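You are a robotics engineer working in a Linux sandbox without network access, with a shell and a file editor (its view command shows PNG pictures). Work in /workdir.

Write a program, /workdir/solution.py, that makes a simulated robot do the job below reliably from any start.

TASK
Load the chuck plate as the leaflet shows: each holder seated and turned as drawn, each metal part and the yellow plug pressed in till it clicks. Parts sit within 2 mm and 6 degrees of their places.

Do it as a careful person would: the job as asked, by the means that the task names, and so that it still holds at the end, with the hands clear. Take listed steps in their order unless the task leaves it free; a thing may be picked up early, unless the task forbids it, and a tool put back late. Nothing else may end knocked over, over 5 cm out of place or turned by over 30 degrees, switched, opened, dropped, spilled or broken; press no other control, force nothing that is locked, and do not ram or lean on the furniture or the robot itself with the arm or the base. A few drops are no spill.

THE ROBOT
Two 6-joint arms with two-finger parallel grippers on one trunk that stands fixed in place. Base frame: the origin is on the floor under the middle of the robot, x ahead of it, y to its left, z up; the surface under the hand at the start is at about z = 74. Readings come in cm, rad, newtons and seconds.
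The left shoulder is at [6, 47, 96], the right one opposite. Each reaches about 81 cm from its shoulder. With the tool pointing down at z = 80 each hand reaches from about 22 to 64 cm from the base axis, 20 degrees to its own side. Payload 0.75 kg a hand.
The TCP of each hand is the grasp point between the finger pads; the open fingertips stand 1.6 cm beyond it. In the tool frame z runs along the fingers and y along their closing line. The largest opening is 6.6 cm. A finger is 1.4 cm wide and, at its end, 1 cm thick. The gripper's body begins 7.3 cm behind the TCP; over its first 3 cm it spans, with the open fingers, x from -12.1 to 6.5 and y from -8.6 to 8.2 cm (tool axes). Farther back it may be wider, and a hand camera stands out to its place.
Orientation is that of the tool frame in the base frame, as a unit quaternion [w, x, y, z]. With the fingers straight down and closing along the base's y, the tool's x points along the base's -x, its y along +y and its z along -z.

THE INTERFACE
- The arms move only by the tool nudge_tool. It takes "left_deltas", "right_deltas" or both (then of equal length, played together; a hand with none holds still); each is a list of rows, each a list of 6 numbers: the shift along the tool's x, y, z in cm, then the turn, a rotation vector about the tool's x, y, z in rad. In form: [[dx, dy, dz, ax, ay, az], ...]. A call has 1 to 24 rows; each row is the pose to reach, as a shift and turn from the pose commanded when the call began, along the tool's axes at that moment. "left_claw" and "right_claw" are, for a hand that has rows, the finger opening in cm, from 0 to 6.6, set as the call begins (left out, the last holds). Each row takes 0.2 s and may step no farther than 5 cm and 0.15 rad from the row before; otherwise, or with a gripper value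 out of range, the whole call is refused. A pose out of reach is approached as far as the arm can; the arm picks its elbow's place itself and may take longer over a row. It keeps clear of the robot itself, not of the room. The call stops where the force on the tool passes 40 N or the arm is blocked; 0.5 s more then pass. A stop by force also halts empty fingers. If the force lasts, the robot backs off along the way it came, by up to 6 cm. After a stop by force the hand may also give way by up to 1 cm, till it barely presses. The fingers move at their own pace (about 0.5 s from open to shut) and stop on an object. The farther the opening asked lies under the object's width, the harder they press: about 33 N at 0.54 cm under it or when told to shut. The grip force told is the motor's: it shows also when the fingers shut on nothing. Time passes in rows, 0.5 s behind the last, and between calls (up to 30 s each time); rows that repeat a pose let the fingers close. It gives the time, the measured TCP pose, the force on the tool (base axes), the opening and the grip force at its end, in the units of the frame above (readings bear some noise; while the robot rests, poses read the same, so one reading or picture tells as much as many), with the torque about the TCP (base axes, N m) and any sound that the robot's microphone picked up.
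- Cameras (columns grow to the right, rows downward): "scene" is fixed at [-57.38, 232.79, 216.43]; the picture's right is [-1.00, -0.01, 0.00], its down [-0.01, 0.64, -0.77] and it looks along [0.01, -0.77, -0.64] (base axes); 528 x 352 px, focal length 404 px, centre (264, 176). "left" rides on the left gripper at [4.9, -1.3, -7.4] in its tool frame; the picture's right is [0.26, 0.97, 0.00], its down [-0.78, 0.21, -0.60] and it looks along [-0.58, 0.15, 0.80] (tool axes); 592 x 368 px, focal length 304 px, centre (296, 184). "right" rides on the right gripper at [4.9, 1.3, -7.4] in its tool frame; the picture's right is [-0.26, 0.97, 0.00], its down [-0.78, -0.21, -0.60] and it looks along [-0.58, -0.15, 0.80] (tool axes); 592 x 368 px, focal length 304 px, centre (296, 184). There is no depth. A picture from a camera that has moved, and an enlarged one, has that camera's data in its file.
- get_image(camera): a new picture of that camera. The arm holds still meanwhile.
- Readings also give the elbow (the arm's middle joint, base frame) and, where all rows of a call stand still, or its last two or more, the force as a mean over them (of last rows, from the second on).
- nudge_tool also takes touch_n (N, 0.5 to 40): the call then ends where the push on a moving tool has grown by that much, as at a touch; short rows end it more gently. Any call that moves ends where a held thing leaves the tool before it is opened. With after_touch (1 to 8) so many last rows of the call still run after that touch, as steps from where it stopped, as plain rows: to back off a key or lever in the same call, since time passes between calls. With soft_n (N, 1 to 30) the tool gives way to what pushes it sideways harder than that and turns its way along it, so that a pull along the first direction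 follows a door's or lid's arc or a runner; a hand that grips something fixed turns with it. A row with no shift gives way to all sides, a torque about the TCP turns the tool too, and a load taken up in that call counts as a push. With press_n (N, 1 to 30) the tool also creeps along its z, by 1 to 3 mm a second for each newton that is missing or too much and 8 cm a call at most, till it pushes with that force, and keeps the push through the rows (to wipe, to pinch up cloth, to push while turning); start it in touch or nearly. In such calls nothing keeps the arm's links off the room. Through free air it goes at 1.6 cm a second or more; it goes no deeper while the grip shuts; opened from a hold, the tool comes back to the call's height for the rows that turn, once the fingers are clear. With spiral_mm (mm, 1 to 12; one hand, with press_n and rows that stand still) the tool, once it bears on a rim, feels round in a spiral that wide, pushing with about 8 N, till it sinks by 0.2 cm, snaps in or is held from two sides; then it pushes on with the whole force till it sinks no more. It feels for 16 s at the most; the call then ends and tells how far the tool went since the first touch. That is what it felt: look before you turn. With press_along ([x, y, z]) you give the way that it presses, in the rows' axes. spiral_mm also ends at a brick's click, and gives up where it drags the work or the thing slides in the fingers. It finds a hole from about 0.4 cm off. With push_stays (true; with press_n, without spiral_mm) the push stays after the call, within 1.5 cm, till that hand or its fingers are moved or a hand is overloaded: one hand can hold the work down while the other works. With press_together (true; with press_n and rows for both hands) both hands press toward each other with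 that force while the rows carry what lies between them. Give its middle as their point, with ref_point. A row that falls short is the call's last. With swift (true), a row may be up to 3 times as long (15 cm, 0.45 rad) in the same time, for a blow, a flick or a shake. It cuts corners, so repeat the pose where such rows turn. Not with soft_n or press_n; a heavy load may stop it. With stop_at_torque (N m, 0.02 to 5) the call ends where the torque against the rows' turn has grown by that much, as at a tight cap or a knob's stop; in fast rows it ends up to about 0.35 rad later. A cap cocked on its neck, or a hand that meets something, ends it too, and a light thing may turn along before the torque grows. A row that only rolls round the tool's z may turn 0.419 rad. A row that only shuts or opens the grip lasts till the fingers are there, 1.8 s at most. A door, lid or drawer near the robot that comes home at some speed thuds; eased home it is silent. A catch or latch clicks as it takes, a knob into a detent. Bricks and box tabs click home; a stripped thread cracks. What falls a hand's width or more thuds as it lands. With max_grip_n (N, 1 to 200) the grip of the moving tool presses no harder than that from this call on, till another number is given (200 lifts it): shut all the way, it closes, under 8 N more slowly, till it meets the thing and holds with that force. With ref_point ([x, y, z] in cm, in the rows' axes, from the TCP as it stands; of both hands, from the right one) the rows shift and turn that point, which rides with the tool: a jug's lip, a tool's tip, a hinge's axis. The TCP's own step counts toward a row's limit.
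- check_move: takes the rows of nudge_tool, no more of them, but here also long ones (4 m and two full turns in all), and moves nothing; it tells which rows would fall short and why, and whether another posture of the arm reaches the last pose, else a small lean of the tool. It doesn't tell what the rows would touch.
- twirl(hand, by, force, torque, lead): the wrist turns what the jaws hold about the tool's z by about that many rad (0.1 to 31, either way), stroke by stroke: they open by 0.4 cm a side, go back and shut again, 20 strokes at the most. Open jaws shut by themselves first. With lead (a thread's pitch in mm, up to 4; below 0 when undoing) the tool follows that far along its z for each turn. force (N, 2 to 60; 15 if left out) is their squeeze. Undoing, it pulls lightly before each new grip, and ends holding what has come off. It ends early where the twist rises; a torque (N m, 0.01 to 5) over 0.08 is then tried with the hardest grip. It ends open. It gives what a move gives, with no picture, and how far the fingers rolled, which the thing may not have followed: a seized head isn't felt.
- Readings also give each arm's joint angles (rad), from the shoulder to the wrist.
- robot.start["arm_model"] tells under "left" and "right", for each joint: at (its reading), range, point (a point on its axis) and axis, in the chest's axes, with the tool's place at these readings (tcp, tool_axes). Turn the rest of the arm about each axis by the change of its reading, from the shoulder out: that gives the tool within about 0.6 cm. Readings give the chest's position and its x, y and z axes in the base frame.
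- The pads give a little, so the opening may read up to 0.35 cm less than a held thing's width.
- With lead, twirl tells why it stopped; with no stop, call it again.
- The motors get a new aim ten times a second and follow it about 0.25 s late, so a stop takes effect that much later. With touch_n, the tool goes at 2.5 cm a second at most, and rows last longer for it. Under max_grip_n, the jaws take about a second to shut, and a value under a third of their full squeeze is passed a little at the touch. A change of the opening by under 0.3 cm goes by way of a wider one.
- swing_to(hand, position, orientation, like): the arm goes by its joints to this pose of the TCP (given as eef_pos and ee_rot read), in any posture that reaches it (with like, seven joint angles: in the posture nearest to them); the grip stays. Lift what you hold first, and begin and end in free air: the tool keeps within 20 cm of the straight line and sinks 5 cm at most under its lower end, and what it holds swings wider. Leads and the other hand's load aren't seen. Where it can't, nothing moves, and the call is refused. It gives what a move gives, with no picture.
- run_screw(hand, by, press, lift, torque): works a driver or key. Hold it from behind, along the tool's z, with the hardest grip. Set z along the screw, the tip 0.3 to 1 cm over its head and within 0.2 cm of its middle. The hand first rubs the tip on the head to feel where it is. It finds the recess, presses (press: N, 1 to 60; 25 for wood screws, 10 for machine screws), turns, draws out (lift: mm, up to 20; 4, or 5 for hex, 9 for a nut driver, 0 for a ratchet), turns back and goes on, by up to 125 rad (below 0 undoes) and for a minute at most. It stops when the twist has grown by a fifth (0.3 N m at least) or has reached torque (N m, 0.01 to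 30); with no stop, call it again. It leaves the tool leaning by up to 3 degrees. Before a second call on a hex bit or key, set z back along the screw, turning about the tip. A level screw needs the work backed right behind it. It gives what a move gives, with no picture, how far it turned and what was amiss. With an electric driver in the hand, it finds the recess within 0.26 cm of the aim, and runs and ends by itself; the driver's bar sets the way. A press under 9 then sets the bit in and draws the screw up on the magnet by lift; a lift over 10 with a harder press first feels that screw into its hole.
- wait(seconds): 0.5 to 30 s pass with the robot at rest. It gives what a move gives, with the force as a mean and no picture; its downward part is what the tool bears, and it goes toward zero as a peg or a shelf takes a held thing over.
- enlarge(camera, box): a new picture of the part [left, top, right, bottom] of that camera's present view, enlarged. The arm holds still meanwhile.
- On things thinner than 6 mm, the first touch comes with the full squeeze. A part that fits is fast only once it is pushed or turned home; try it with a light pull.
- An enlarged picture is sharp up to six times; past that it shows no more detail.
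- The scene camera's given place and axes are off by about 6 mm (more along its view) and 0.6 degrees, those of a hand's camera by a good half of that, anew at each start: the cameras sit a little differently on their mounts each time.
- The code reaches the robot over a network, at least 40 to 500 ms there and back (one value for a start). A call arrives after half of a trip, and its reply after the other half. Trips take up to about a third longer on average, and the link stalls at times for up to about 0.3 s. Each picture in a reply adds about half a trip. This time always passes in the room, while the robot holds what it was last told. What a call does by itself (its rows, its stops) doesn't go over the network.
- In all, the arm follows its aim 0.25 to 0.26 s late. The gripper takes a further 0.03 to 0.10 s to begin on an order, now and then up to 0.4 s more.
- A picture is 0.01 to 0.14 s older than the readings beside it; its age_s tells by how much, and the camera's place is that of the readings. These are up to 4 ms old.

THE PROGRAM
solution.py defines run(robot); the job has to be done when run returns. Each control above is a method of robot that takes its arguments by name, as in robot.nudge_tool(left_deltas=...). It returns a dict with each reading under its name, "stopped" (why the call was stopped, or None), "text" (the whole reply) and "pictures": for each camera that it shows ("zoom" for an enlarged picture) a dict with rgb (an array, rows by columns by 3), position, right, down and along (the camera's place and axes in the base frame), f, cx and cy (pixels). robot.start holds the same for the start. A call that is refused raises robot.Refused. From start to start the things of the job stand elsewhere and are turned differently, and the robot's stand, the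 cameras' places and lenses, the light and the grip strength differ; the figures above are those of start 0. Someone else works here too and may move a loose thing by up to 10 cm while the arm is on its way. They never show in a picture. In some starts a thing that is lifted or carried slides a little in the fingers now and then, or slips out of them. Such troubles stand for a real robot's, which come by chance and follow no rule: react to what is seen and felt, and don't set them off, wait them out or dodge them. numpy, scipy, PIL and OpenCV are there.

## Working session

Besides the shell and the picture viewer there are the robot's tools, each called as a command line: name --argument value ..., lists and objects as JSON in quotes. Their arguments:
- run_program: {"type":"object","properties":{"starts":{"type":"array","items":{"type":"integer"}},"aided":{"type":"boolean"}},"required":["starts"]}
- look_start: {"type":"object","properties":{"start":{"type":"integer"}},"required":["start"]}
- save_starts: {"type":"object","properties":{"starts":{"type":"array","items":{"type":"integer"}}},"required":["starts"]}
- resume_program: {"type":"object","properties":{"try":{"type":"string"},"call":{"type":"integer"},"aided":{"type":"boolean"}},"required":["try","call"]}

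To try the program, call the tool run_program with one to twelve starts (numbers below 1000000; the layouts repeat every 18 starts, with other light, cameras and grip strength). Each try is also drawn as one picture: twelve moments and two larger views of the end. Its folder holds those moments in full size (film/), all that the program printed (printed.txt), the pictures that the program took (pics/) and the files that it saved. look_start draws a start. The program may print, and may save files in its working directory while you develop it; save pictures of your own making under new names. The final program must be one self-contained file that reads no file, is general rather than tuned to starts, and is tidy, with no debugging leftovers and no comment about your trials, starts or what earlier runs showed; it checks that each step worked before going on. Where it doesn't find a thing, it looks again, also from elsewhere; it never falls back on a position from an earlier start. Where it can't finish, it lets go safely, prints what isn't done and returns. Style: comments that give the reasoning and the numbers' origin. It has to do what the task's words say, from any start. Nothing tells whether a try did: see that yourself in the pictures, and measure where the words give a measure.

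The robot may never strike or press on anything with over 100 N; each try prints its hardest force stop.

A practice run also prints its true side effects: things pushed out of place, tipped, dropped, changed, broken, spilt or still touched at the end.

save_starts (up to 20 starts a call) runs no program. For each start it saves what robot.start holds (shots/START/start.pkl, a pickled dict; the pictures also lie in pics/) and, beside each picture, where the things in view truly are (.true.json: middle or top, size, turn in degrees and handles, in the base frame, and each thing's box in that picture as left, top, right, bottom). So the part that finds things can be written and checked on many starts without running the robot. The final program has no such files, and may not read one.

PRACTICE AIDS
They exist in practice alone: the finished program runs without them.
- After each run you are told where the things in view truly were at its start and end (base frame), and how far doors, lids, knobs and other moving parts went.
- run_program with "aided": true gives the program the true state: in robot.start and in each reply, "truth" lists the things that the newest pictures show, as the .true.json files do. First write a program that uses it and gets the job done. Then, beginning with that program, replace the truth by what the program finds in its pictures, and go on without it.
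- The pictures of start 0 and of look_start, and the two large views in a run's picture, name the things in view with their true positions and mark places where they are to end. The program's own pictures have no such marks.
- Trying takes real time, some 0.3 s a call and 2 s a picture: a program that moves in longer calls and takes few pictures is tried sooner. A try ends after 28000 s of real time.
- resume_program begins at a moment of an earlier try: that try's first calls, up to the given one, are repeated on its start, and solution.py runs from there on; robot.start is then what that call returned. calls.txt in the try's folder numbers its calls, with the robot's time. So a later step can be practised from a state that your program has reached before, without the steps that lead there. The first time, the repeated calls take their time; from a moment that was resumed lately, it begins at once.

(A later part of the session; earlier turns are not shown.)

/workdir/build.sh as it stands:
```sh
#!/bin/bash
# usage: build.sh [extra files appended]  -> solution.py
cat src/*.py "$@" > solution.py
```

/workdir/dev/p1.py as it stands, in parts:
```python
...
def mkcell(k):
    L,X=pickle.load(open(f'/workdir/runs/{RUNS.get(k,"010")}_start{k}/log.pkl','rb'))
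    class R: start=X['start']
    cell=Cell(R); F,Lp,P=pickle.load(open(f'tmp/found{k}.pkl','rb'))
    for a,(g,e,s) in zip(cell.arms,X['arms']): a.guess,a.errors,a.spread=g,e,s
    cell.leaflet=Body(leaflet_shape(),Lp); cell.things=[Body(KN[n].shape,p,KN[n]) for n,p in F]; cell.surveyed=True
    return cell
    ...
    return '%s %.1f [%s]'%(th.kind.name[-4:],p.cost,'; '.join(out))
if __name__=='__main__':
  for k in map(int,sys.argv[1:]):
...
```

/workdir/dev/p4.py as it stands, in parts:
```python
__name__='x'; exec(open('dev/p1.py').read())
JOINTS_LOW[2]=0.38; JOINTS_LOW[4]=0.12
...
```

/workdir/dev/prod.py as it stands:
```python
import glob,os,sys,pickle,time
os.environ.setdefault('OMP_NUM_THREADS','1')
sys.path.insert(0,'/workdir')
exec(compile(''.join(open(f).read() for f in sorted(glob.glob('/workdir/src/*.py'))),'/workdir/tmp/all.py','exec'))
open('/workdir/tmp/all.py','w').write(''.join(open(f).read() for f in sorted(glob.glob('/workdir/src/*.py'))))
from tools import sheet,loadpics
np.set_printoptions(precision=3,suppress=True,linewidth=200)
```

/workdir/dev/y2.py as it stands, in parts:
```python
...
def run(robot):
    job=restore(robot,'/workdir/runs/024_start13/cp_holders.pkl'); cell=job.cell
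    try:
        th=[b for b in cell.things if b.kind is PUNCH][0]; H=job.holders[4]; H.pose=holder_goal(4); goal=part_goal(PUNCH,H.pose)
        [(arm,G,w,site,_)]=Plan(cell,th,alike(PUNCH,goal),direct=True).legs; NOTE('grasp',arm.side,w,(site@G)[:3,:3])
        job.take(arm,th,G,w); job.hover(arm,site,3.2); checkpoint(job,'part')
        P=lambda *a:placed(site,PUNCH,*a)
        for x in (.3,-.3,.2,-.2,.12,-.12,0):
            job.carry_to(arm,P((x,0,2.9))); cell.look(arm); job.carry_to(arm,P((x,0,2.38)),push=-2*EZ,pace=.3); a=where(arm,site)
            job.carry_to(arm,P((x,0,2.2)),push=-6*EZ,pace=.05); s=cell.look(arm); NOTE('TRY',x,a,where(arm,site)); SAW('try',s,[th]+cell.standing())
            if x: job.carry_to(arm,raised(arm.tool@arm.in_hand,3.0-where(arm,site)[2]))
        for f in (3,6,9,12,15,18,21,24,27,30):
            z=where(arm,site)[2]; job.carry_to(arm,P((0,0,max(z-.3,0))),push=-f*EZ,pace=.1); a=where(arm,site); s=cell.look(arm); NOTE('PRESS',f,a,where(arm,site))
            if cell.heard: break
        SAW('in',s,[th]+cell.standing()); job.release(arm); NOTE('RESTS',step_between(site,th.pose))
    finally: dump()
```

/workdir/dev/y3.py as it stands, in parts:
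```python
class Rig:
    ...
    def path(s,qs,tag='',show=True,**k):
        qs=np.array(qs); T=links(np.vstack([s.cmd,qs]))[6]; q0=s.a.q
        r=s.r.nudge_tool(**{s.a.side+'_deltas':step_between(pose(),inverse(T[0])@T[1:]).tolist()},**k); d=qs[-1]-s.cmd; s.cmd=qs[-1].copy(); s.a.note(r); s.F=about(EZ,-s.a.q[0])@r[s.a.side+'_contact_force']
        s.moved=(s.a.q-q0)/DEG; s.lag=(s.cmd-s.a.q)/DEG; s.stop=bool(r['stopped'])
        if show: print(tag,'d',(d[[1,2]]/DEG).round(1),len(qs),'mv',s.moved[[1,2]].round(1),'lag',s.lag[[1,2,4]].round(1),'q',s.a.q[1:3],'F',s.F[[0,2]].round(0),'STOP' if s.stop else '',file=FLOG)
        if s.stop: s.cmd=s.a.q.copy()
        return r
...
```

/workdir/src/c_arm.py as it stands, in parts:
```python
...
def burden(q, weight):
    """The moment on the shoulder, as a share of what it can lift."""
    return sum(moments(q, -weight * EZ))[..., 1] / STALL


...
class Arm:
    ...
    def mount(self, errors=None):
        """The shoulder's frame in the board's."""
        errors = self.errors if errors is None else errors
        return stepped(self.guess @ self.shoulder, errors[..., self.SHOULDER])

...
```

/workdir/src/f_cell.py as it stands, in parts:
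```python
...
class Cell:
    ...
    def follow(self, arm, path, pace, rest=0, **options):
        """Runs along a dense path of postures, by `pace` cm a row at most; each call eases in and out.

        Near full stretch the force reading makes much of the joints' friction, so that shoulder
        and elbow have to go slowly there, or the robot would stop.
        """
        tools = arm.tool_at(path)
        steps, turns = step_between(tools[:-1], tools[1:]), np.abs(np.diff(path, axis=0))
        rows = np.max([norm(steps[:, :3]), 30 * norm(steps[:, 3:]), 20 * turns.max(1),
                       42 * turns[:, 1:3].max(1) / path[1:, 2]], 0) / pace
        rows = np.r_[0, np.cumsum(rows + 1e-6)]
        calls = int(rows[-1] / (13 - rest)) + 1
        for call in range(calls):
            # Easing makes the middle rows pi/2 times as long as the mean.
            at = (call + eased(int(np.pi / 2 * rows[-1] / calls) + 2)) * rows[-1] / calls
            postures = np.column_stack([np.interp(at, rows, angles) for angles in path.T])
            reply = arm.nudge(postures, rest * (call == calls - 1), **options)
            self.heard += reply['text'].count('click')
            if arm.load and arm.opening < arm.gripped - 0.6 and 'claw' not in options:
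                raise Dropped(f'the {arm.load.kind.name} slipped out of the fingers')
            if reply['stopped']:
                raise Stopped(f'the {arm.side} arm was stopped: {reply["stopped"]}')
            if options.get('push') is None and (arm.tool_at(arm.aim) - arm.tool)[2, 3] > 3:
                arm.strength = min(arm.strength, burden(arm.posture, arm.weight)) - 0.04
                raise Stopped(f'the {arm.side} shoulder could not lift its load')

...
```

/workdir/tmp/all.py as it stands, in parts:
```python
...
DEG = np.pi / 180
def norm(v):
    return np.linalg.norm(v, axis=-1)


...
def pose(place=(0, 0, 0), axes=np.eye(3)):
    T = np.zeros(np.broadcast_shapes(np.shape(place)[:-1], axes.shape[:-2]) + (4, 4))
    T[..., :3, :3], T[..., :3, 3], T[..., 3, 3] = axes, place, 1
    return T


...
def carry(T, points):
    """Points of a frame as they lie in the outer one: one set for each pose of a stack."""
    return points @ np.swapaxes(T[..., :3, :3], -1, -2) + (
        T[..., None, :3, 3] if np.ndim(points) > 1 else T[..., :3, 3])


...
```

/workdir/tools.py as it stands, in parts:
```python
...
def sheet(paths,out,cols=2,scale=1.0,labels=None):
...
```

```bash
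cd /workdir; cat runs/025_start13/trace.txt | cut -c1-330; cat runs/025_start13/calls.txt | tail -12 | cut -c1-200
```

```text
#108 grasp right 4.90 [[-0.98  0.   -0.17]
 [ 0.    1.    0.  ]
 [ 0.17  0.   -0.98]]
#108 route left 0.00 1 burden [0.63 0.22]
#109    mv l 13 t351 q [0.12 1.69 1.12] off [0.28 -0.07 0.23|0.2 -0.1 0.2] F [11. -0. -1.] b0.46 w 6.60 
#110    mv l 13 t354 q [-0.34  1.85  1.62] off [0.16 0.11 0.05|-0.2 0.0 0.3] F [8. 0. 1.] b0.22 w 6.60 
#110 route right 0.00 1 burden [0.22 0.3 ]
#111    mv r 11 t358 q [0.08 2.27 0.92] off [2.08 3.07 -1.13|0.3 -1.8 -1.0] F [ 1. -1.  4.] b0.34 w 6.59 
#112 reg right 0 0.90 77.13 [0.05 -0.01 -0.05|-0.0 0.1 0.3]
#112 refit dovetail punch 0 1.00 8.74 [0.07 -0.10 -0.12|-0.2 -0.4 0.4]
#112 tool err [-3.57 1.61 -5.50|0.2 -1.3 1.1]
#113    mv r 11 t362 q [0.15 2.33 0.76] off [2.33 3.23 -1.06|1.1 -2.5 -1.2] F [4. 0. 0.] b0.35 w 6.59 
#114 reg right 0 0.89 72.66 [0.08 0.00 0.03|-0.1 0.1 0.1]
#114 refit dovetail punch 0 1.00 9.91 [0.03 0.00 0.01|-0.2 0.3 0.1]
#114 tool err [-3.80 1.52 -2.09|0.2 -3.0 1.3]
#115    mv r 11 t366 q [0.23 2.35 0.68] off [2.36 3.12 -1.14|0.7 -2.3 -1.0] F [ 6.  0. -3.] b0.36 w 6.59 
#115 tool err [-3.80 1.42 0.47|0.5 -2.4 1.2]
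#116    mv r 1 t368 q [0.23 2.35 0.68] off [2.28 3.06 -1.12|0.4 -2.2 -1.1] F [ 5.  0. -4.] b0.36 w 0.02 [0. 0. 0.]
105 340.7 s nudge_tool
106 342.5 s nudge_tool
107 346.1 s nudge_tool
108 346.4 s get_image
109 350.7 s nudge_tool
110 354.4 s nudge_tool
111 357.7 s nudge_tool
112 358.3 s get_image
113 361.9 s nudge_tool
114 362.5 s get_image
115 366.2 s nudge_tool
116 368.0 s nudge_tool
```

View /workdir/runs/025_start13/film.png

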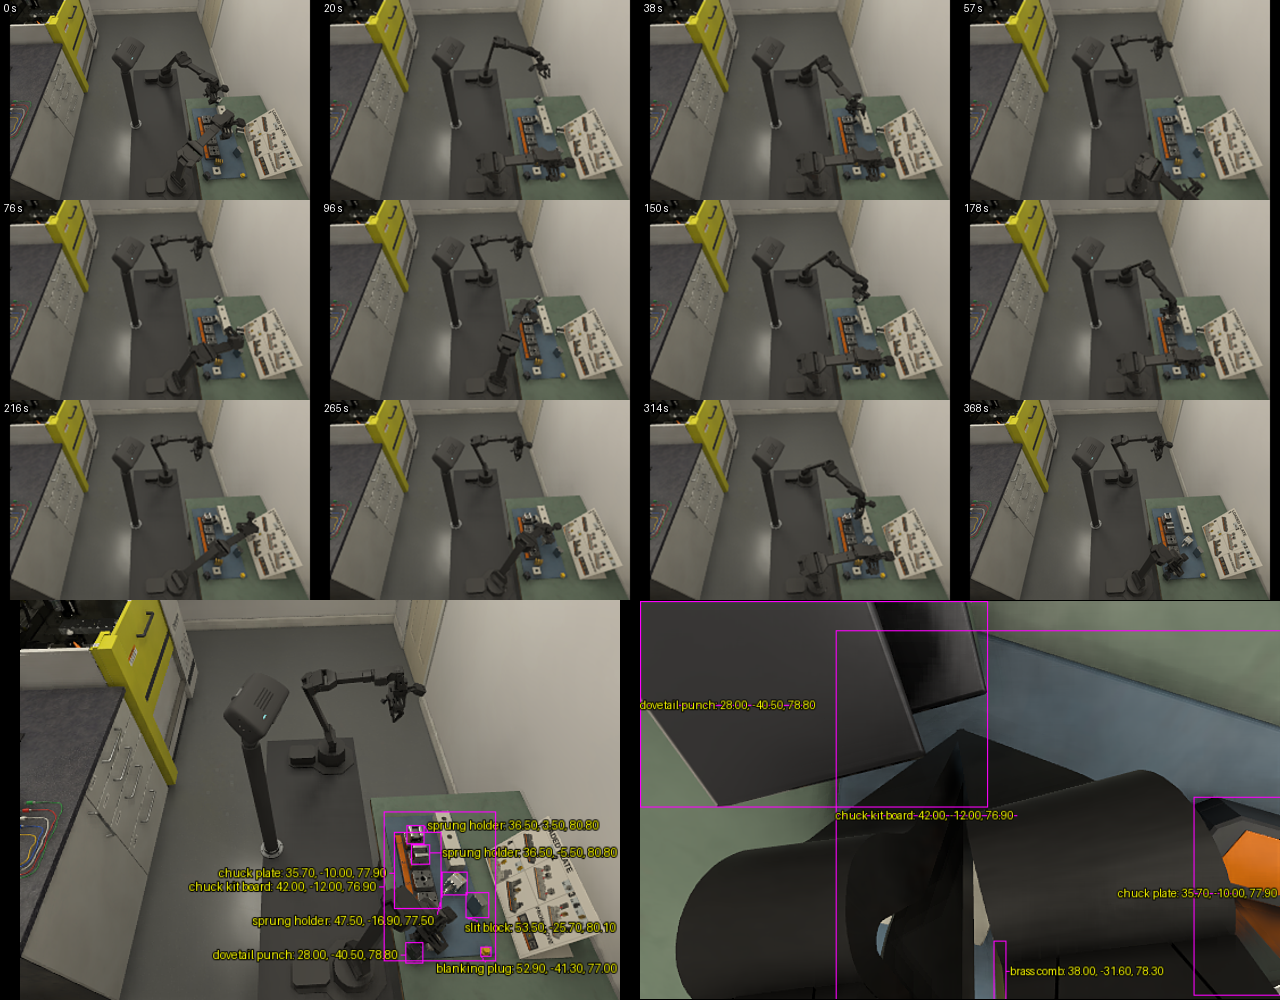

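```bash
cd /workdir; python - <<'EOF'
s=open('src/f_cell.py').read()
s=s.replace("""                       42 * turns[:, 1:3].max(1) / path[1:, 2]], 0) / pace
""","""                       42 * turns[:, 1:3].max(1) / path[1:, 2]], 0) / pace
        # With little torque to spare, the shoulder rises by about 0.1 rad a second at most.
        rows = np.maximum(rows, -75 * np.diff(path[:, 1]) * (burden(path[1:], arm.weight) > 0.88))
""")
open('src/f_cell.py','w').write(s)
EOF
sed -i "s#runs/024_start13/cp_holders.pkl#runs/024_start3/cp_holders.pkl#" dev/y2.py; ./build.sh dev/log.py dev/y2.py
```

```text
(no output)
```

resume_program --try "024_start3" --call 108

```text
start 3: the program ran to its end; ended at 400 s after 85 calls; force stops 0; side effects: none; picture: runs/026_start3/film.png
truly, at the start (base frame, cm): sprung holder middle [58.5, 22.4, 79.0], turned 178.0 degrees; sprung holder middle [47.4, 6.2, 80.3], turned 166.0 degrees; sprung holder middle [58.9, -13.6, 79.0], turned -51.0 degrees; slit block middle [48.5, -17.4, 80.1], turned -171.0 degrees; brass comb middle [28.9, -35.9, 78.3], turned 105.0 degrees; dovetail punch middle [59.2, -30.2, 77.8], turned 6.0 degrees; blanking plug middle [45.0, -28.6, 77.0], turned 18.0 degrees; chuck plate middle [35.7, -5.0, 77.9], turned -90.0 degrees; chuck kit board middle [42.0, -7.0, 76.9], turned -90.0 degrees; red parts case middle [48.0, -55.5, 74.8], turned 7.0 degrees; blue parts case middle [34.0, -56.0, 74.8], turned -8.0 degrees; brown mailer left inner wall middle [38.1, -67.6, 74.1], turned to 0.0 degrees (shut 90.0, open 0.0); brown mailer left wall top middle [38.1, -70.8, 74.1], turned to 0.0 degrees (shut 90.0, open 0.0); brown mailer left outer wall middle [38.1, -74.0, 74.1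], turned to -0.0 degrees (shut 90.0, open 0.0); brown mailer left back ear middle [46.1, -75.0, 74.1], turned to 0.0 degrees (shut 90.0, open 0.0); chuck plate leaflet middle [76.4, 0.4, 87.3], turned -84.0 degrees
truly, at the end (base frame, cm): sprung holder middle [36.5, -0.5, 80.8], turned -90.0 degrees; sprung holder middle [36.5, 8.5, 80.8], turned 180.0 degrees; sprung holder middle [36.4, -18.5, 80.8], turned 0.0 degrees; slit block middle [48.5, -17.4, 80.1], turned -171.0 degrees; brass comb middle [28.9, -35.9, 78.3], turned 105.0 degrees; dovetail punch middle [36.4, -18.5, 87.2], turned 0.0 degrees; blanking plug middle [45.0, -28.6, 77.0], turned 18.0 degrees; chuck plate middle [35.7, -5.0, 77.9], turned -90.0 degrees; chuck kit board middle [42.0, -7.0, 76.9], turned -90.0 degrees; blue parts case middle [34.0, -56.0, 74.8], turned -8.0 degrees; red parts case middle [48.0, -55.5, 74.8], turned 7.0 degrees
truly, parts that move: brown mailer left inner wall turns from 90 (shut) to 0 (open) degrees: 0 at the start, 0 to 0 on the way, 0 at the end; brown mailer left wall top turns from 90 (shut) to 0 (open) degrees: 0 at the start, 0 to 0 on the way, 0 at the end; brown mailer left outer wall turns from 90 (shut) to 0 (open) degrees: -0 at the start, -0 to -0 on the way, -0 at the end; brown mailer left back ear turns from 90 (shut) to 0 (open) degrees: 0 at the start, 0 to 0 on the way, 0 at the end; brown mailer left front ear turns from 90 (shut) to 0 (open) degrees: -0 at the start, -0 to -0 on the way, -0 at the end; brown mailer left lid wing turns from 90 (shut) to 0 (open) degrees: 0 at the start, 0 to 0 on the way, 0 at the end
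```

```bash
cd /workdir; grep -v "reg \|refit " runs/026_start3/trace.txt | sed -n '/tool err/,$p' | cut -c1-200; ls runs/026_start3/*.jpg
```

```text
#112 tool err [-0.21 0.05 -6.13|-0.2 0.3 0.5]
#113    mv r 9 t300 q [0.65 1.51 0.65] off [-0.10 -0.09 -0.14|-0.1 0.3 -0.2] F [-13.  -1.   4.] b0.65 w 6.60 
#114 tool err [0.13 -0.09 -2.36|0.1 0.4 0.4]
#115    mv r 6 t302 q [0.72 1.47 0.62] off [-0.06 -0.14 -0.08|-0.4 0.1 0.0] F [-12.   0.   4.] b0.67 w 6.60 
#115 tool err [0.10 -0.13 0.05|0.3 0.1 -0.2]
#116    mv r 1 t303 q [0.72 1.47 0.62] off [-0.05 0.07 -0.07|-0.1 -0.0 -0.0] F [ 1. -1. -5.] b0.67 w 4.87 [0. 0. 0.]
#117    mv r 19 t308 q [0.72 1.21 1.05] off [0.06 0.17 -0.04|0.3 -0.2 0.2] F [-10.   1.  -9.] b0.98 w 4.87 
#118 in hand 4.87 [-0.12 -0.12 -0.09|-0.3 0.6 0.1]
#118 route right 0.00 6 burden [0.98 0.66]
#119    mv r 5 t311 q [0.72 1.05 1.05] off [0.21 0.05 0.33|-0.0 -0.5 0.0] F [-17.  -0.  -7.] b1.02 w 4.87 
#120    mv r 3 t312 q [0.72 1.06 1.04] off [0.10 0.07 0.03|0.1 -0.4 0.2] F [18. -1. -4.] b1.02 w 4.87 
#121    mv r 10 t315 q [0.72 1.05 1.62] off [-0.04 0.07 0.26|0.0 0.3 -0.1] F [-4.  0. -9.] b0.93 w 4.87 
#122    mv r 13 t318 q [0.62 1.17 1.61] off [-0.06 -0.01 0.07|-0.1 0.0 0.0] F [23.  0. -7.] b0.88 w 4.87 
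#123    mv r 13 t321 q [-0.02  1.9   1.61] off [-0.05 -0.06 0.08|0.1 0.1 -0.0] F [13.  0. -4.] b0.49 w 4.87 
#124    mv r 14 t325 q [-0.01  1.9   1.07] off [0.00 -0.00 -0.34|-0.3 0.4 0.2] F [-6.  0. -5.] b0.58 w 4.87 
#125    mv r 5 t326 q [0.13 1.9  0.92] off [0.06 0.18 0.16|0.3 -0.5 0.1] F [-7.  1. -4.] b0.65 w 4.87 
#127    mv r 6 t329 q [0.16 1.93 0.86] off [-0.03 0.04 -0.03|0.2 -0.0 -0.2] F [ 1. -0.  0.] b0.66 w 4.87 
#128 hover err [0.04 0.01 -0.00|0.3 0.0 -0.4]
#128 CHECKPOINT part
#129    mv r 2 t330 q [0.17 1.93 0.86] off [0.08 -0.05 -0.02|-0.2 -0.0 0.2] F [-10.  -0.  -4.] b0.66 w 4.87 
#131    mv r 4 t332 q [0.18 1.94 0.84] off [-0.01 -0.02 -0.01|-0.0 -0.1 0.0] F [ 1. -1.  4.] b0.66 w 4.87 [-0. -0. -2.]
#132    mv r 7 t334 q [0.18 1.94 0.84] off [-0.00 -0.02 0.15|0.0 0.0 0.4] F [-0.  1.  8.] b0.66 w 4.87 [-0. -0. -6.]
#133 TRY 0.30 [0.30 -0.02 2.36|-0.0 -0.1 0.0] [0.29 -0.03 2.36|0.0 0.0 0.3]
#134    mv r 3 t335 q [0.17 1.93 0.86] off [-0.02 0.03 -0.02|-0.0 0.2 0.1] F [  1.  -1. -14.] b0.66 w 4.87 
#135    mv r 3 t336 q [0.16 1.95 0.85] off [0.06 0.04 0.03|0.3 -0.2 0.0] F [15. -0. -9.] b0.65 w 4.87 
#137    mv r 4 t338 q [0.17 1.95 0.84] off [-0.02 0.05 -0.01|-0.2 0.0 -0.0] F [2. 0. 6.] b0.66 w 4.87 [-0. -0. -2.]
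#138    mv r 7 t340 q [0.17 1.95 0.84] off [-0.00 0.02 0.17|-0.1 0.0 0.1] F [-5.  0.  6.] b0.66 w 4.87 [-0. -0. -6.]
#139 TRY -0.30 [-0.32 0.04 2.37|-0.2 0.0 -0.0] [-0.33 0.02 2.37|-0.2 0.2 0.3]
#140    mv r 3 t342 q [0.16 1.94 0.87] off [-0.06 -0.08 -0.04|-0.3 0.3 -0.3] F [  3.   0. -13.] b0.65 w 4.87 
#141    mv r 3 t343 q [0.17 1.93 0.85] off [0.12 -0.09 -0.09|-0.2 0.1 0.4] F [-8.  1. -4.] b0.66 w 4.87 
#143    mv r 4 t345 q [0.18 1.94 0.83] off [-0.16 0.03 -0.11|-0.0 0.0 -0.2] F [ 2.  0. -0.] b0.66 w 4.87 [-0. -0. -2.]
#144    mv r 7 t347 q [0.19 1.95 0.83] off [-0.23 -0.12 -0.41|-0.5 0.5 -0.4] F [-0.  0. -1.] b0.66 w 4.87 [-0. -0. -6.]
#145 TRY 0.20 [0.04 0.03 2.26|-0.0 0.0 -0.2] [-0.09 -0.16 1.78|-0.3 0.6 -0.6]
#146    mv r 4 t349 q [0.16 1.93 0.87] off [-0.08 0.02 0.11|0.1 -0.1 -0.2] F [  6.  -1. -12.] b0.66 w 4.87 
#147    mv r 3 t350 q [0.16 1.94 0.86] off [-0.01 0.03 0.08|-0.0 0.0 -0.3] F [ 8.  1. -7.] b0.66 w 4.87 
#149    mv r 4 t352 q [0.17 1.95 0.83] off [-0.00 -0.02 -0.01|-0.1 -0.1 0.2] F [-0.  2.  4.] b0.66 w 4.87 [-0. -0. -2.]
#150    mv r 7 t354 q [0.18 1.96 0.82] off [0.09 -0.31 -0.30|-0.1 0.3 -0.5] F [ 4. -1.  0.] b0.66 w 4.87 [-0. -0. -6.]
#151 TRY -0.20 [-0.20 -0.03 2.37|-0.1 -0.1 0.2] [-0.15 -0.27 1.91|0.1 0.4 -0.5]
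#152    mv r 4 t356 q [0.15 1.95 0.85] off [0.02 -0.02 -0.01|0.2 -0.0 0.0] F [  3.  -1. -14.] b0.65 w 4.87 
#153    mv r 2 t357 q [0.17 1.93 0.85] off [0.01 0.15 -0.07|0.0 0.1 0.2] F [-12.  -0.  -6.] b0.66 w 4.87 
#155    mv r 4 t358 q [0.18 1.95 0.84] off [-0.06 -0.10 -0.12|-0.3 0.1 -0.1] F [2. 1. 0.] b0.66 w 4.87 [-0. -0. -2.]
#156    mv r 7 t360 q [0.18 1.95 0.83] off [-0.15 -0.18 -0.44|-0.5 0.3 -0.3] F [ 3. -1. -1.] b0.66 w 4.87 [-0. -0. -6.]
#157 TRY 0.12 [0.05 -0.13 2.26|-0.3 0.1 -0.1] [-0.08 -0.21 1.77|-0.3 0.4 -0.5]
#158    mv r 4 t362 q [0.16 1.94 0.86] off [0.02 -0.17 -0.01|-0.0 -0.1 -0.0] F [  2.  -2. -15.] b0.65 w 4.87 
#159    mv r 2 t363 q [0.16 1.94 0.85] off [0.10 0.14 0.05|0.3 -0.2 0.1] F [ 1. -0. -0.] b0.66 w 4.87 
#161    mv r 4 t365 q [0.17 1.95 0.84] off [-0.13 -0.01 -0.01|-0.4 0.2 0.2] F [2. 1. 4.] b0.66 w 4.87 [-0. -0. -2.]
#162    mv r 7 t367 q [0.17 1.95 0.84] off [-0.12 -0.01 0.16|-0.1 -0.1 0.0] F [-3.  1. 10.] b0.66 w 4.87 [-0. -0. -6.]
#163 TRY -0.12 [-0.27 -0.04 2.37|-0.4 0.2 0.2] [-0.22 -0.02 2.37|-0.1 -0.1 0.0]
#164    mv r 3 t369 q [0.16 1.94 0.86] off [-0.03 -0.12 -0.00|-0.3 0.1 -0.1] F [  1.  -1. -14.] b0.65 w 4.87 
#165    mv r 2 t370 q [0.17 1.94 0.85] off [-0.08 -0.00 -0.14|-0.1 -0.0 -0.1] F [-11.   0.  -5.] b0.66 w 4.87 
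#167    mv r 4 t372 q [0.17 1.95 0.84] off [-0.04 -0.04 -0.08|-0.2 0.1 0.2] F [2. 0. 1.] b0.66 w 4.87 [-0. -0. -2.]
#168    mv r 7 t374 q [0.18 1.96 0.83] off [-0.03 -0.26 -0.34|-0.4 0.3 -0.2] F [ 2. -2. -0.] b0.66 w 4.87 [-0. -0. -6.]
#169 TRY 0 [-0.05 -0.06 2.30|-0.2 0.1 0.2] [-0.10 -0.28 1.82|-0.2 0.5 -0.4]
#170    mv r 12 t377 q [0.19 1.96 0.81] off [-0.06 -0.15 -0.34|-0.1 0.6 -0.2] F [ 4. -0. -1.] b0.66 w 4.87 [-0. -0. -3.]
#171 PRESS 3 [-0.10 -0.16 1.17|-0.1 0.6 -0.2] [-0.09 -0.14 1.22|-0.1 0.5 -0.2]
#172    mv r 12 t380 q [0.2  1.97 0.79] off [-0.07 -0.08 -0.20|-0.0 0.2 -0.3] F [ 4. -0.  1.] b0.66 w 4.87 [-0. -0. -6.]
#173 PRESS 6 [-0.09 -0.08 0.72|-0.0 0.2 -0.3] [-0.08 -0.07 0.73|-0.0 0.2 -0.4]
#174    mv r 9 t383 q [0.21 1.98 0.78] off [-0.09 -0.07 -0.25|0.1 0.3 -0.5] F [ 7. -1.  2.] b0.67 w 4.87 [-0. -0. -9.]
#175 PRESS 9 [-0.12 -0.07 0.18|0.1 0.3 -0.5] [-0.12 -0.06 0.18|0.1 0.3 -0.4]
#176   TEXT heard: snap
#176    mv r 8 t385 q [0.22 1.98 0.77] off [-0.01 -0.01 -0.02|0.2 0.1 -0.4] F [ 7. -0. 11.] b0.67 w 4.87 [ -0.  -0. -12.]
#177 PRESS 12 [-0.02 0.01 -0.02|0.2 0.1 -0.4] [-0.04 -0.00 -0.01|0.2 0.2 -0.4]
#178    mv r 2 t387 q [0.22 1.98 0.77] off [-0.02 -0.01 -0.01|0.1 0.1 -0.4] F [ 6. -1.  8.] b0.67 w 4.87 [ -0.  -0. -15.]
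#179 PRESS 15 [-0.03 -0.01 -0.01|0.1 0.1 -0.4] [-0.04 -0.00 -0.01|0.1 0.2 -0.4]
#180    mv r 2 t388 q [0.22 1.98 0.77] off [-0.03 -0.02 -0.01|0.1 0.1 -0.4] F [ 6. -0. 12.] b0.67 w 4.87 [ -0.  -0. -18.]
#181 PRESS 18 [-0.04 -0.01 -0.01|0.1 0.2 -0.4] [-0.04 -0.01 -0.01|0.1 0.2 -0.4]
#182    mv r 2 t390 q [0.22 1.98 0.77] off [-0.03 -0.03 -0.00|0.1 0.2 -0.4] F [12. -1. 14.] b0.67 w 4.87 [ -0.  -0. -21.]
#183 PRESS 21 [-0.04 -0.02 -0.01|0.1 0.2 -0.4] [-0.04 -0.02 -0.01|0.1 0.2 -0.4]
#184    mv r 2 t391 q [0.22 1.98 0.77] off [-0.03 -0.02 -0.00|0.1 0.2 -0.4] F [ 5. -1. 17.] b0.67 w 4.87 [ -0.  -0. -24.]
#185 PRESS 24 [-0.04 -0.02 -0.01|0.1 0.2 -0.4] [-0.05 -0.02 -0.00|0.1 0.2 -0.4]
#186    mv r 2 t392 q [0.22 1.98 0.77] off [-0.03 -0.02 -0.01|0.1 0.2 -0.4] F [10. -2. 18.] b0.67 w 4.87 [ -0.  -0. -27.]
#187 PRESS 27 [-0.05 -0.02 -0.01|0.1 0.2 -0.4] [-0.05 -0.01 -0.01|0.1 0.2 -0.4]
#188    mv r 2 t394 q [0.22 1.98 0.77] off [-0.03 -0.03 -0.01|0.1 0.1 -0.4] F [15. -2. 24.] b0.67 w 4.87 [ -0.  -0. -30.]
#189 PRESS 30 [-0.04 -0.02 -0.01|0.1 0.1 -0.4] [-0.04 -0.02 -0.01|0.1 0.1 -0.4]
#190    mv r 2 t395 q [0.22 1.98 0.77] off [-0.02 0.02 0.01|0.0 0.1 -0.0] F [ 3. -0. -2.] b0.46 w 4.87 [0. 0. 0.]
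#191    mv r 1 t396 q [0.22 1.98 0.77] off [-0.01 0.01 0.04|0.0 -0.1 -0.1] F [ 6. -1.  0.] b0.46 w 6.55 [0. 0. 0.]
#192    mv r 13 t400 q [0.08 1.95 0.94] off [-0.09 -0.05 0.04|-0.2 0.0 -0.0] F [-0.  0. -7.] b0.42 w 6.55 
#193 RESTS [0.03 -0.02 -0.07|0.0 0.7 -1.0]
runs/026_start3/v112_sight0.jpg
runs/026_start3/v114_sight0.jpg
runs/026_start3/v118_lift0.jpg
runs/026_start3/v128_hover0.jpg
runs/026_start3/v133_try0.jpg
runs/026_start3/v139_try0.jpg
runs/026_start3/v145_try0.jpg
runs/026_start3/v151_try0.jpg
runs/026_start3/v157_try0.jpg
runs/026_start3/v163_try0.jpg
runs/026_start3/v169_try0.jpg
runs/026_start3/v189_in0.jpg
runs/026_start3/v193_sight0.jpg
```

```bash
cd /workdir; python -c "
from tools import *
sheet(['runs/026_start3/'+f for f in ('v128_hover0.jpg','v169_try0.jpg','v189_in0.jpg','v193_sight0.jpg')],'tmp/s.png',2,1.2)"; grep "reg \|refit " runs/026_start3/trace.txt | cut -c1-100 | sed -n '1,14p;50,70p'; cat tmp/p1_all.txt | tail -4
```

```text
#112 reg right 0 1.00 10.27 [0.07 0.05 0.08|0.2 -0.2 -0.2]
#112 refit dovetail punch 0 0.96 34.07 [-0.12 -0.06 -0.06|-0.0 -0.4 0.1]
#114 reg right 0 0.99 15.22 [0.10 0.05 0.08|0.3 -0.2 -0.3]
#114 refit dovetail punch 0 0.98 34.36 [-0.04 0.01 0.03|-0.1 -0.0 0.2]
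#118 refit dovetail punch 0 0.96 32.52 [0.05 -0.04 0.05|0.1 0.6 -0.1]
#118 reg right 0 1.00 4.02 [0.03 0.06 0.06|0.1 -0.2 0.1]
#126 refit dovetail punch 0 0.96 32.43 [0.00 0.00 -0.00|-0.0 0.0 0.0]
#126 reg right 0 0.96 96.27 [0.06 0.07 -0.05|0.0 0.2 -0.3]
#128 refit dovetail punch 0 0.95 31.90 [-0.00 0.00 0.00|0.1 -0.0 -0.2]
#128 reg right 0 0.96 90.33 [0.09 -0.03 0.03|0.1 0.1 -0.1]
#130 refit dovetail punch 0 0.96 31.79 [-0.00 0.00 -0.00|0.0 0.0 -0.1]
#130 reg right 0 0.96 86.27 [0.04 -0.02 0.02|-0.0 0.1 -0.0]
#133 refit dovetail punch 0 0.96 31.79 [-0.01 0.00 0.00|0.0 0.0 0.0]
#133 reg right 0 0.95 88.20 [0.01 -0.02 0.03|0.0 0.1 -0.1]
#181 reg right 0 0.95 94.14 [-0.01 0.00 0.01|0.0 0.0 0.0]
#183 refit dovetail punch 0 0.94 23.75 [0.00 -0.00 -0.00|-0.0 0.0 0.0]
#183 reg right 0 0.94 94.15 [-0.01 0.01 0.01|0.0 0.0 0.0]
#185 refit dovetail punch 0 0.95 23.75 [0.00 -0.00 -0.00|-0.0 0.0 0.0]
#185 reg right 0 0.95 94.16 [-0.00 0.00 0.01|0.0 0.0 0.0]
#187 refit dovetail punch 0 0.98 23.75 [-0.00 0.00 0.00|0.0 0.0 -0.0]
#187 reg right 0 0.94 94.16 [-0.00 0.00 0.01|0.0 0.0 0.0]
#189 refit dovetail punch 0 0.96 23.75 [-0.00 -0.00 0.00|-0.0 0.0 -0.0]
#189 reg right 0 0.94 93.69 [-0.01 0.01 0.01|0.0 0.0 0.0]
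#193 reg right 0 0.97 126.84 [0.03 -0.01 -0.03|0.0 0.0 -0.0]
#193 refit dovetail punch 0 0.93 26.85 [0.06 0.01 -0.07|-0.1 0.6 -0.6]
14 t26 lder 4.3 [l5.0 10>10 b0.88>0.75] lder 4.4 [r5.0 10>10 b0.90>0.62] lder 32.2 [l1.6 MK[ 0.   0.  -1.6] e0.69 w0.82 30>30 b1.01>0.59@3,25,3L; l5.0 30>60 b0.83>0.75@16,22,5; l5.0 10>10 b0.84>0.89] comb 44.2 [r4.9 MK[-0.7  0.  -1.2] e1.17 w0.53 37>38 b1.10>1.05@15,-8,1L; r4.9 30>60 b1.04>0.87] unch 4.5 [r2.5 11>10 b0.91>0.75] lock 5.9 [r2.5 30>30 b0.65>0.92] plug 6.7 [r2.2 2>0 b0.74>0.63]
15 t6 lder 4.1 [r5.0 0>0 b0.59>0.71] lder 4.1 [l5.0 0>0 b0.80>0.72] lder 8.9 [r5.0 30>30 b1.02>0.91] comb 6.6 [r4.9 20>20 b0.86>1.03] unch 5.2 [r4.9 0>0 b0.95>0.80] lock 17.5 [r2.5 50>40 b0.47>0.87@18,-26,2L; r2.5 50>40 b0.87>0.97] plug 7.0 [r2.2 2>0 b0.60>0.69]
16 t21 lder 4.3 [l5.0 0>0 b0.88>0.86] lder inf [] lder 30.5 [r5.5 MK[-1.9 -1.8  2.2] e0.88 w0.47 42>42 b1.01>0.71@18,-20,2L; r5.6 10>10 b0.83>0.85@18,-17,2L; r5.6 40>50 b0.85>0.77] comb 40.2 [r4.9 MK[-0.7  0.  -1.2] e0.86 w0.91 22>22 b1.13>0.91@15,-20,1L; r4.9 0>0 b0.90>0.90@15,-20,1L; r4.9 30>60 b0.93>0.81] unch 4.4 [r2.5 11>10 b0.69>0.64] lock 4.6 [r2.5 10>10 b0.69>0.92] plug 6.6 [r2.2 1>0 b0.67>0.59]
17 t39 lder 4.2 [l5.0 1>0 b0.80>0.79] lder 5.8 [l5.0 30>30 b0.92>0.86] lder 20.3 [r5.5 MK[-2.   2.   2.2] e0.83 w1.21 7>7 b0.94>0.65@12,-26,3L; r5.0 40>50 b0.64>0.58] comb 7.8 [r2.5 10>10 b0.98>1.01] unch 4.4 [r2.5 10>10 b0.48>0.71] lock 6.1 [r2.5 20>20 b0.79>0.96] plug 8.2 [r2.2 1>0 b0.80>0.64]
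```

View /workdir/tmp/s.png

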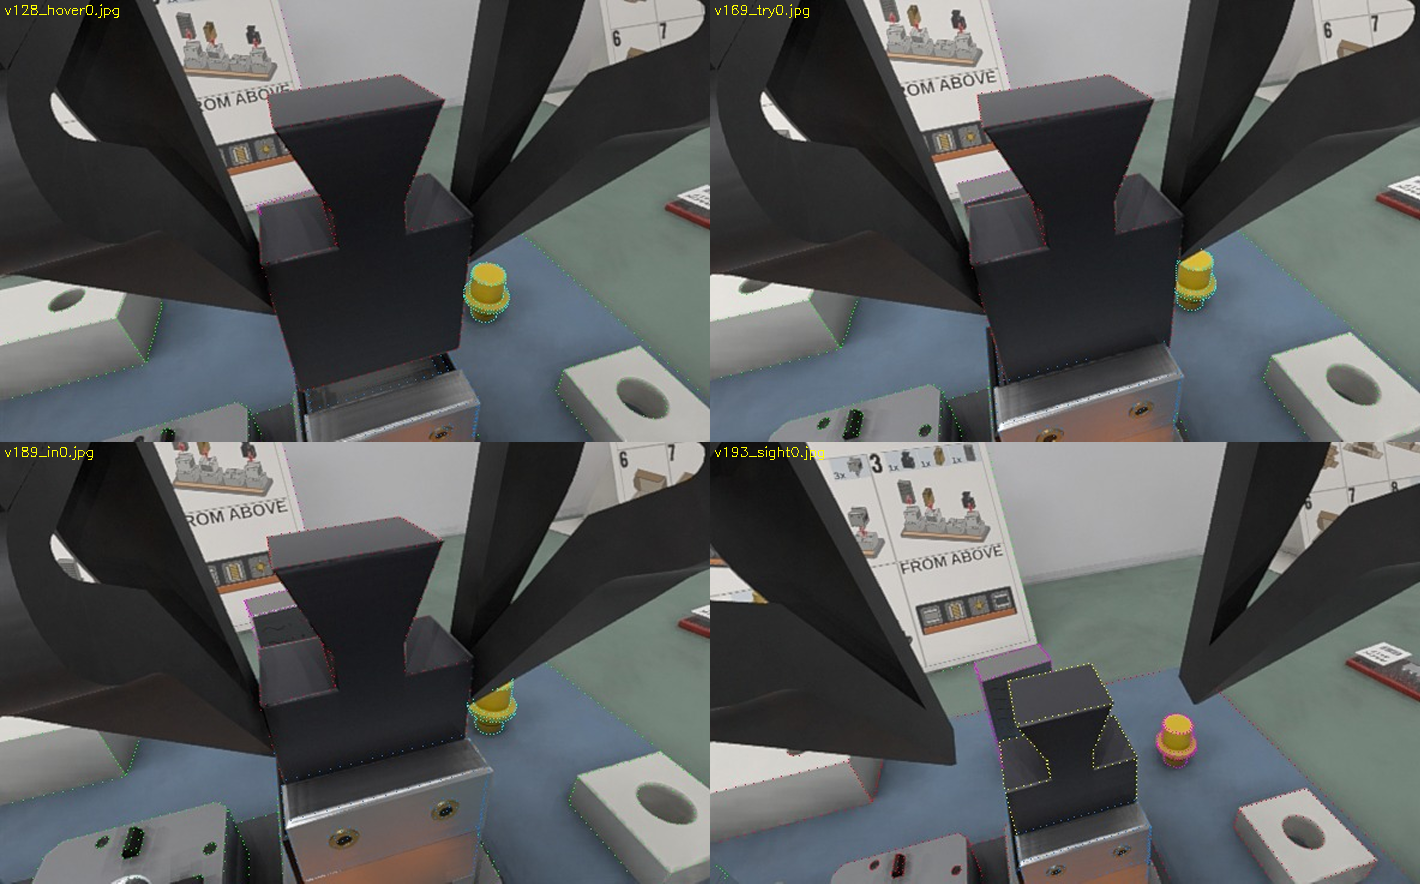

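```bash
cd /workdir; cat > dev/q1.py <<'EOF'
exec(open('dev/p1.py').read().split("if __name__")[0])
ims=[]
for k in range(18):
    cell=mkcell(k); im=np.full((300,380,3),255,np.uint8); f=lambda p:np.c_[190-p[:,1]*3,215-p[:,0]*4*.75].astype(np.int32)
    for b in [cell.board,cell.leaflet]+cell.things:
        col={'plug':(0,220,255),'brass comb':(0,140,200),'dovetail punch':(0,0,0),'holder':(200,80,80),'slit block':(0,160,0)}.get(b.kind and b.kind.name,(170,170,170))
        for c in b.shape.pieces:
            h=cv2.convexHull(f(carry(b.pose,c)))
            cv2.fillConvexPoly(im,h,col) if b.kind else cv2.polylines(im,[h],True,col)
    for a in cell.arms:
        m=a.mount()[:3,3]
        for r in (50,60): cv2.circle(im,tuple(map(int,f(m[None])[0])),r*3,(200,160,255))
    cv2.putText(im,str(k),(5,20),0,.7,(0,0,255)); ims.append(im[70:280])
    print(k,[(b.kind.name[-4:],[int(norm((b.pose[:3,3]-a.mount()[:3,3])[:2])) for a in cell.arms],'%.0f'%(np.arccos(b.pose[2,2])/DEG)) for b in cell.things if min(norm((b.pose[:3,3]-a.mount()[:3,3])[:2]) for a in cell.arms)>55])
sheet(ims,'tmp/s.png',4,1.0,['']*18)
EOF
python dev/q1.py
```

```text
0 [('plug', [65, 59], '1'), ('comb', [87, 61], '0'), ('lder', [65, 85], '90'), ('lock', [64, 66], '180')]
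1 [('unch', [66, 57], '0'), ('lder', [57, 92], '0'), ('lder', [60, 79], '1'), ('lder', [66, 74], '1'), ('lock', [87, 60], '0')]
2 [('comb', [90, 62], '90'), ('lder', [68, 76], '0'), ('lder', [73, 61], '0'), ('lder', [66, 57], '0')]
3 [('unch', [93, 56], '0'), ('lder', [79, 62], '0'), ('lder', [57, 87], '0'), ('lder', [57, 67], '4')]
4 [('plug', [80, 57], '1'), ('comb', [64, 58], '0'), ('unch', [68, 76], '0'), ('lder', [58, 71], '0'), ('lder', [61, 83], '0'), ('lder', [56, 92], '0')]
5 [('plug', [78, 58], '1'), ('comb', [71, 63], '0'), ('lder', [63, 80], '0'), ('lder', [57, 65], '61')]
6 [('plug', [79, 58], '0'), ('lder', [71, 85], '90'), ('lder', [61, 99], '0'), ('lder', [59, 70], '0')]
7 [('unch', [63, 59], '1'), ('lder', [70, 73], '90'), ('lder', [64, 81], '0')]
8 [('plug', [87, 61], '1'), ('comb', [69, 56], '0'), ('lder', [73, 69], '0'), ('lder', [61, 61], '0')]
9 [('lder', [68, 73], '0'), ('lder', [60, 83], '0'), ('lock', [81, 71], '90')]
10 [('comb', [92, 66], '89'), ('lder', [97, 61], '1'), ('lder', [59, 86], '0'), ('lder', [62, 66], '44')]
11 [('plug', [72, 56], '0'), ('comb', [93, 59], '90'), ('lder', [75, 66], '0'), ('lder', [65, 57], '90')]
12 [('comb', [81, 65], '89'), ('lder', [64, 81], '0')]
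13 [('lder', [77, 64], '0'), ('lder', [59, 62], '44')]
14 [('comb', [81, 65], '90'), ('lder', [69, 78], '90'), ('lder', [72, 58], '0'), ('lder', [56, 87], '0')]
15 [('lder', [71, 69], '0')]
16 [('comb', [83, 64], '89'), ('lder', [72, 77], '90'), ('lder', [78, 72], '90')]
17 [('plug', [82, 59], '1'), ('lder', [61, 83], '0'), ('lder', [61, 62], '90')]
```

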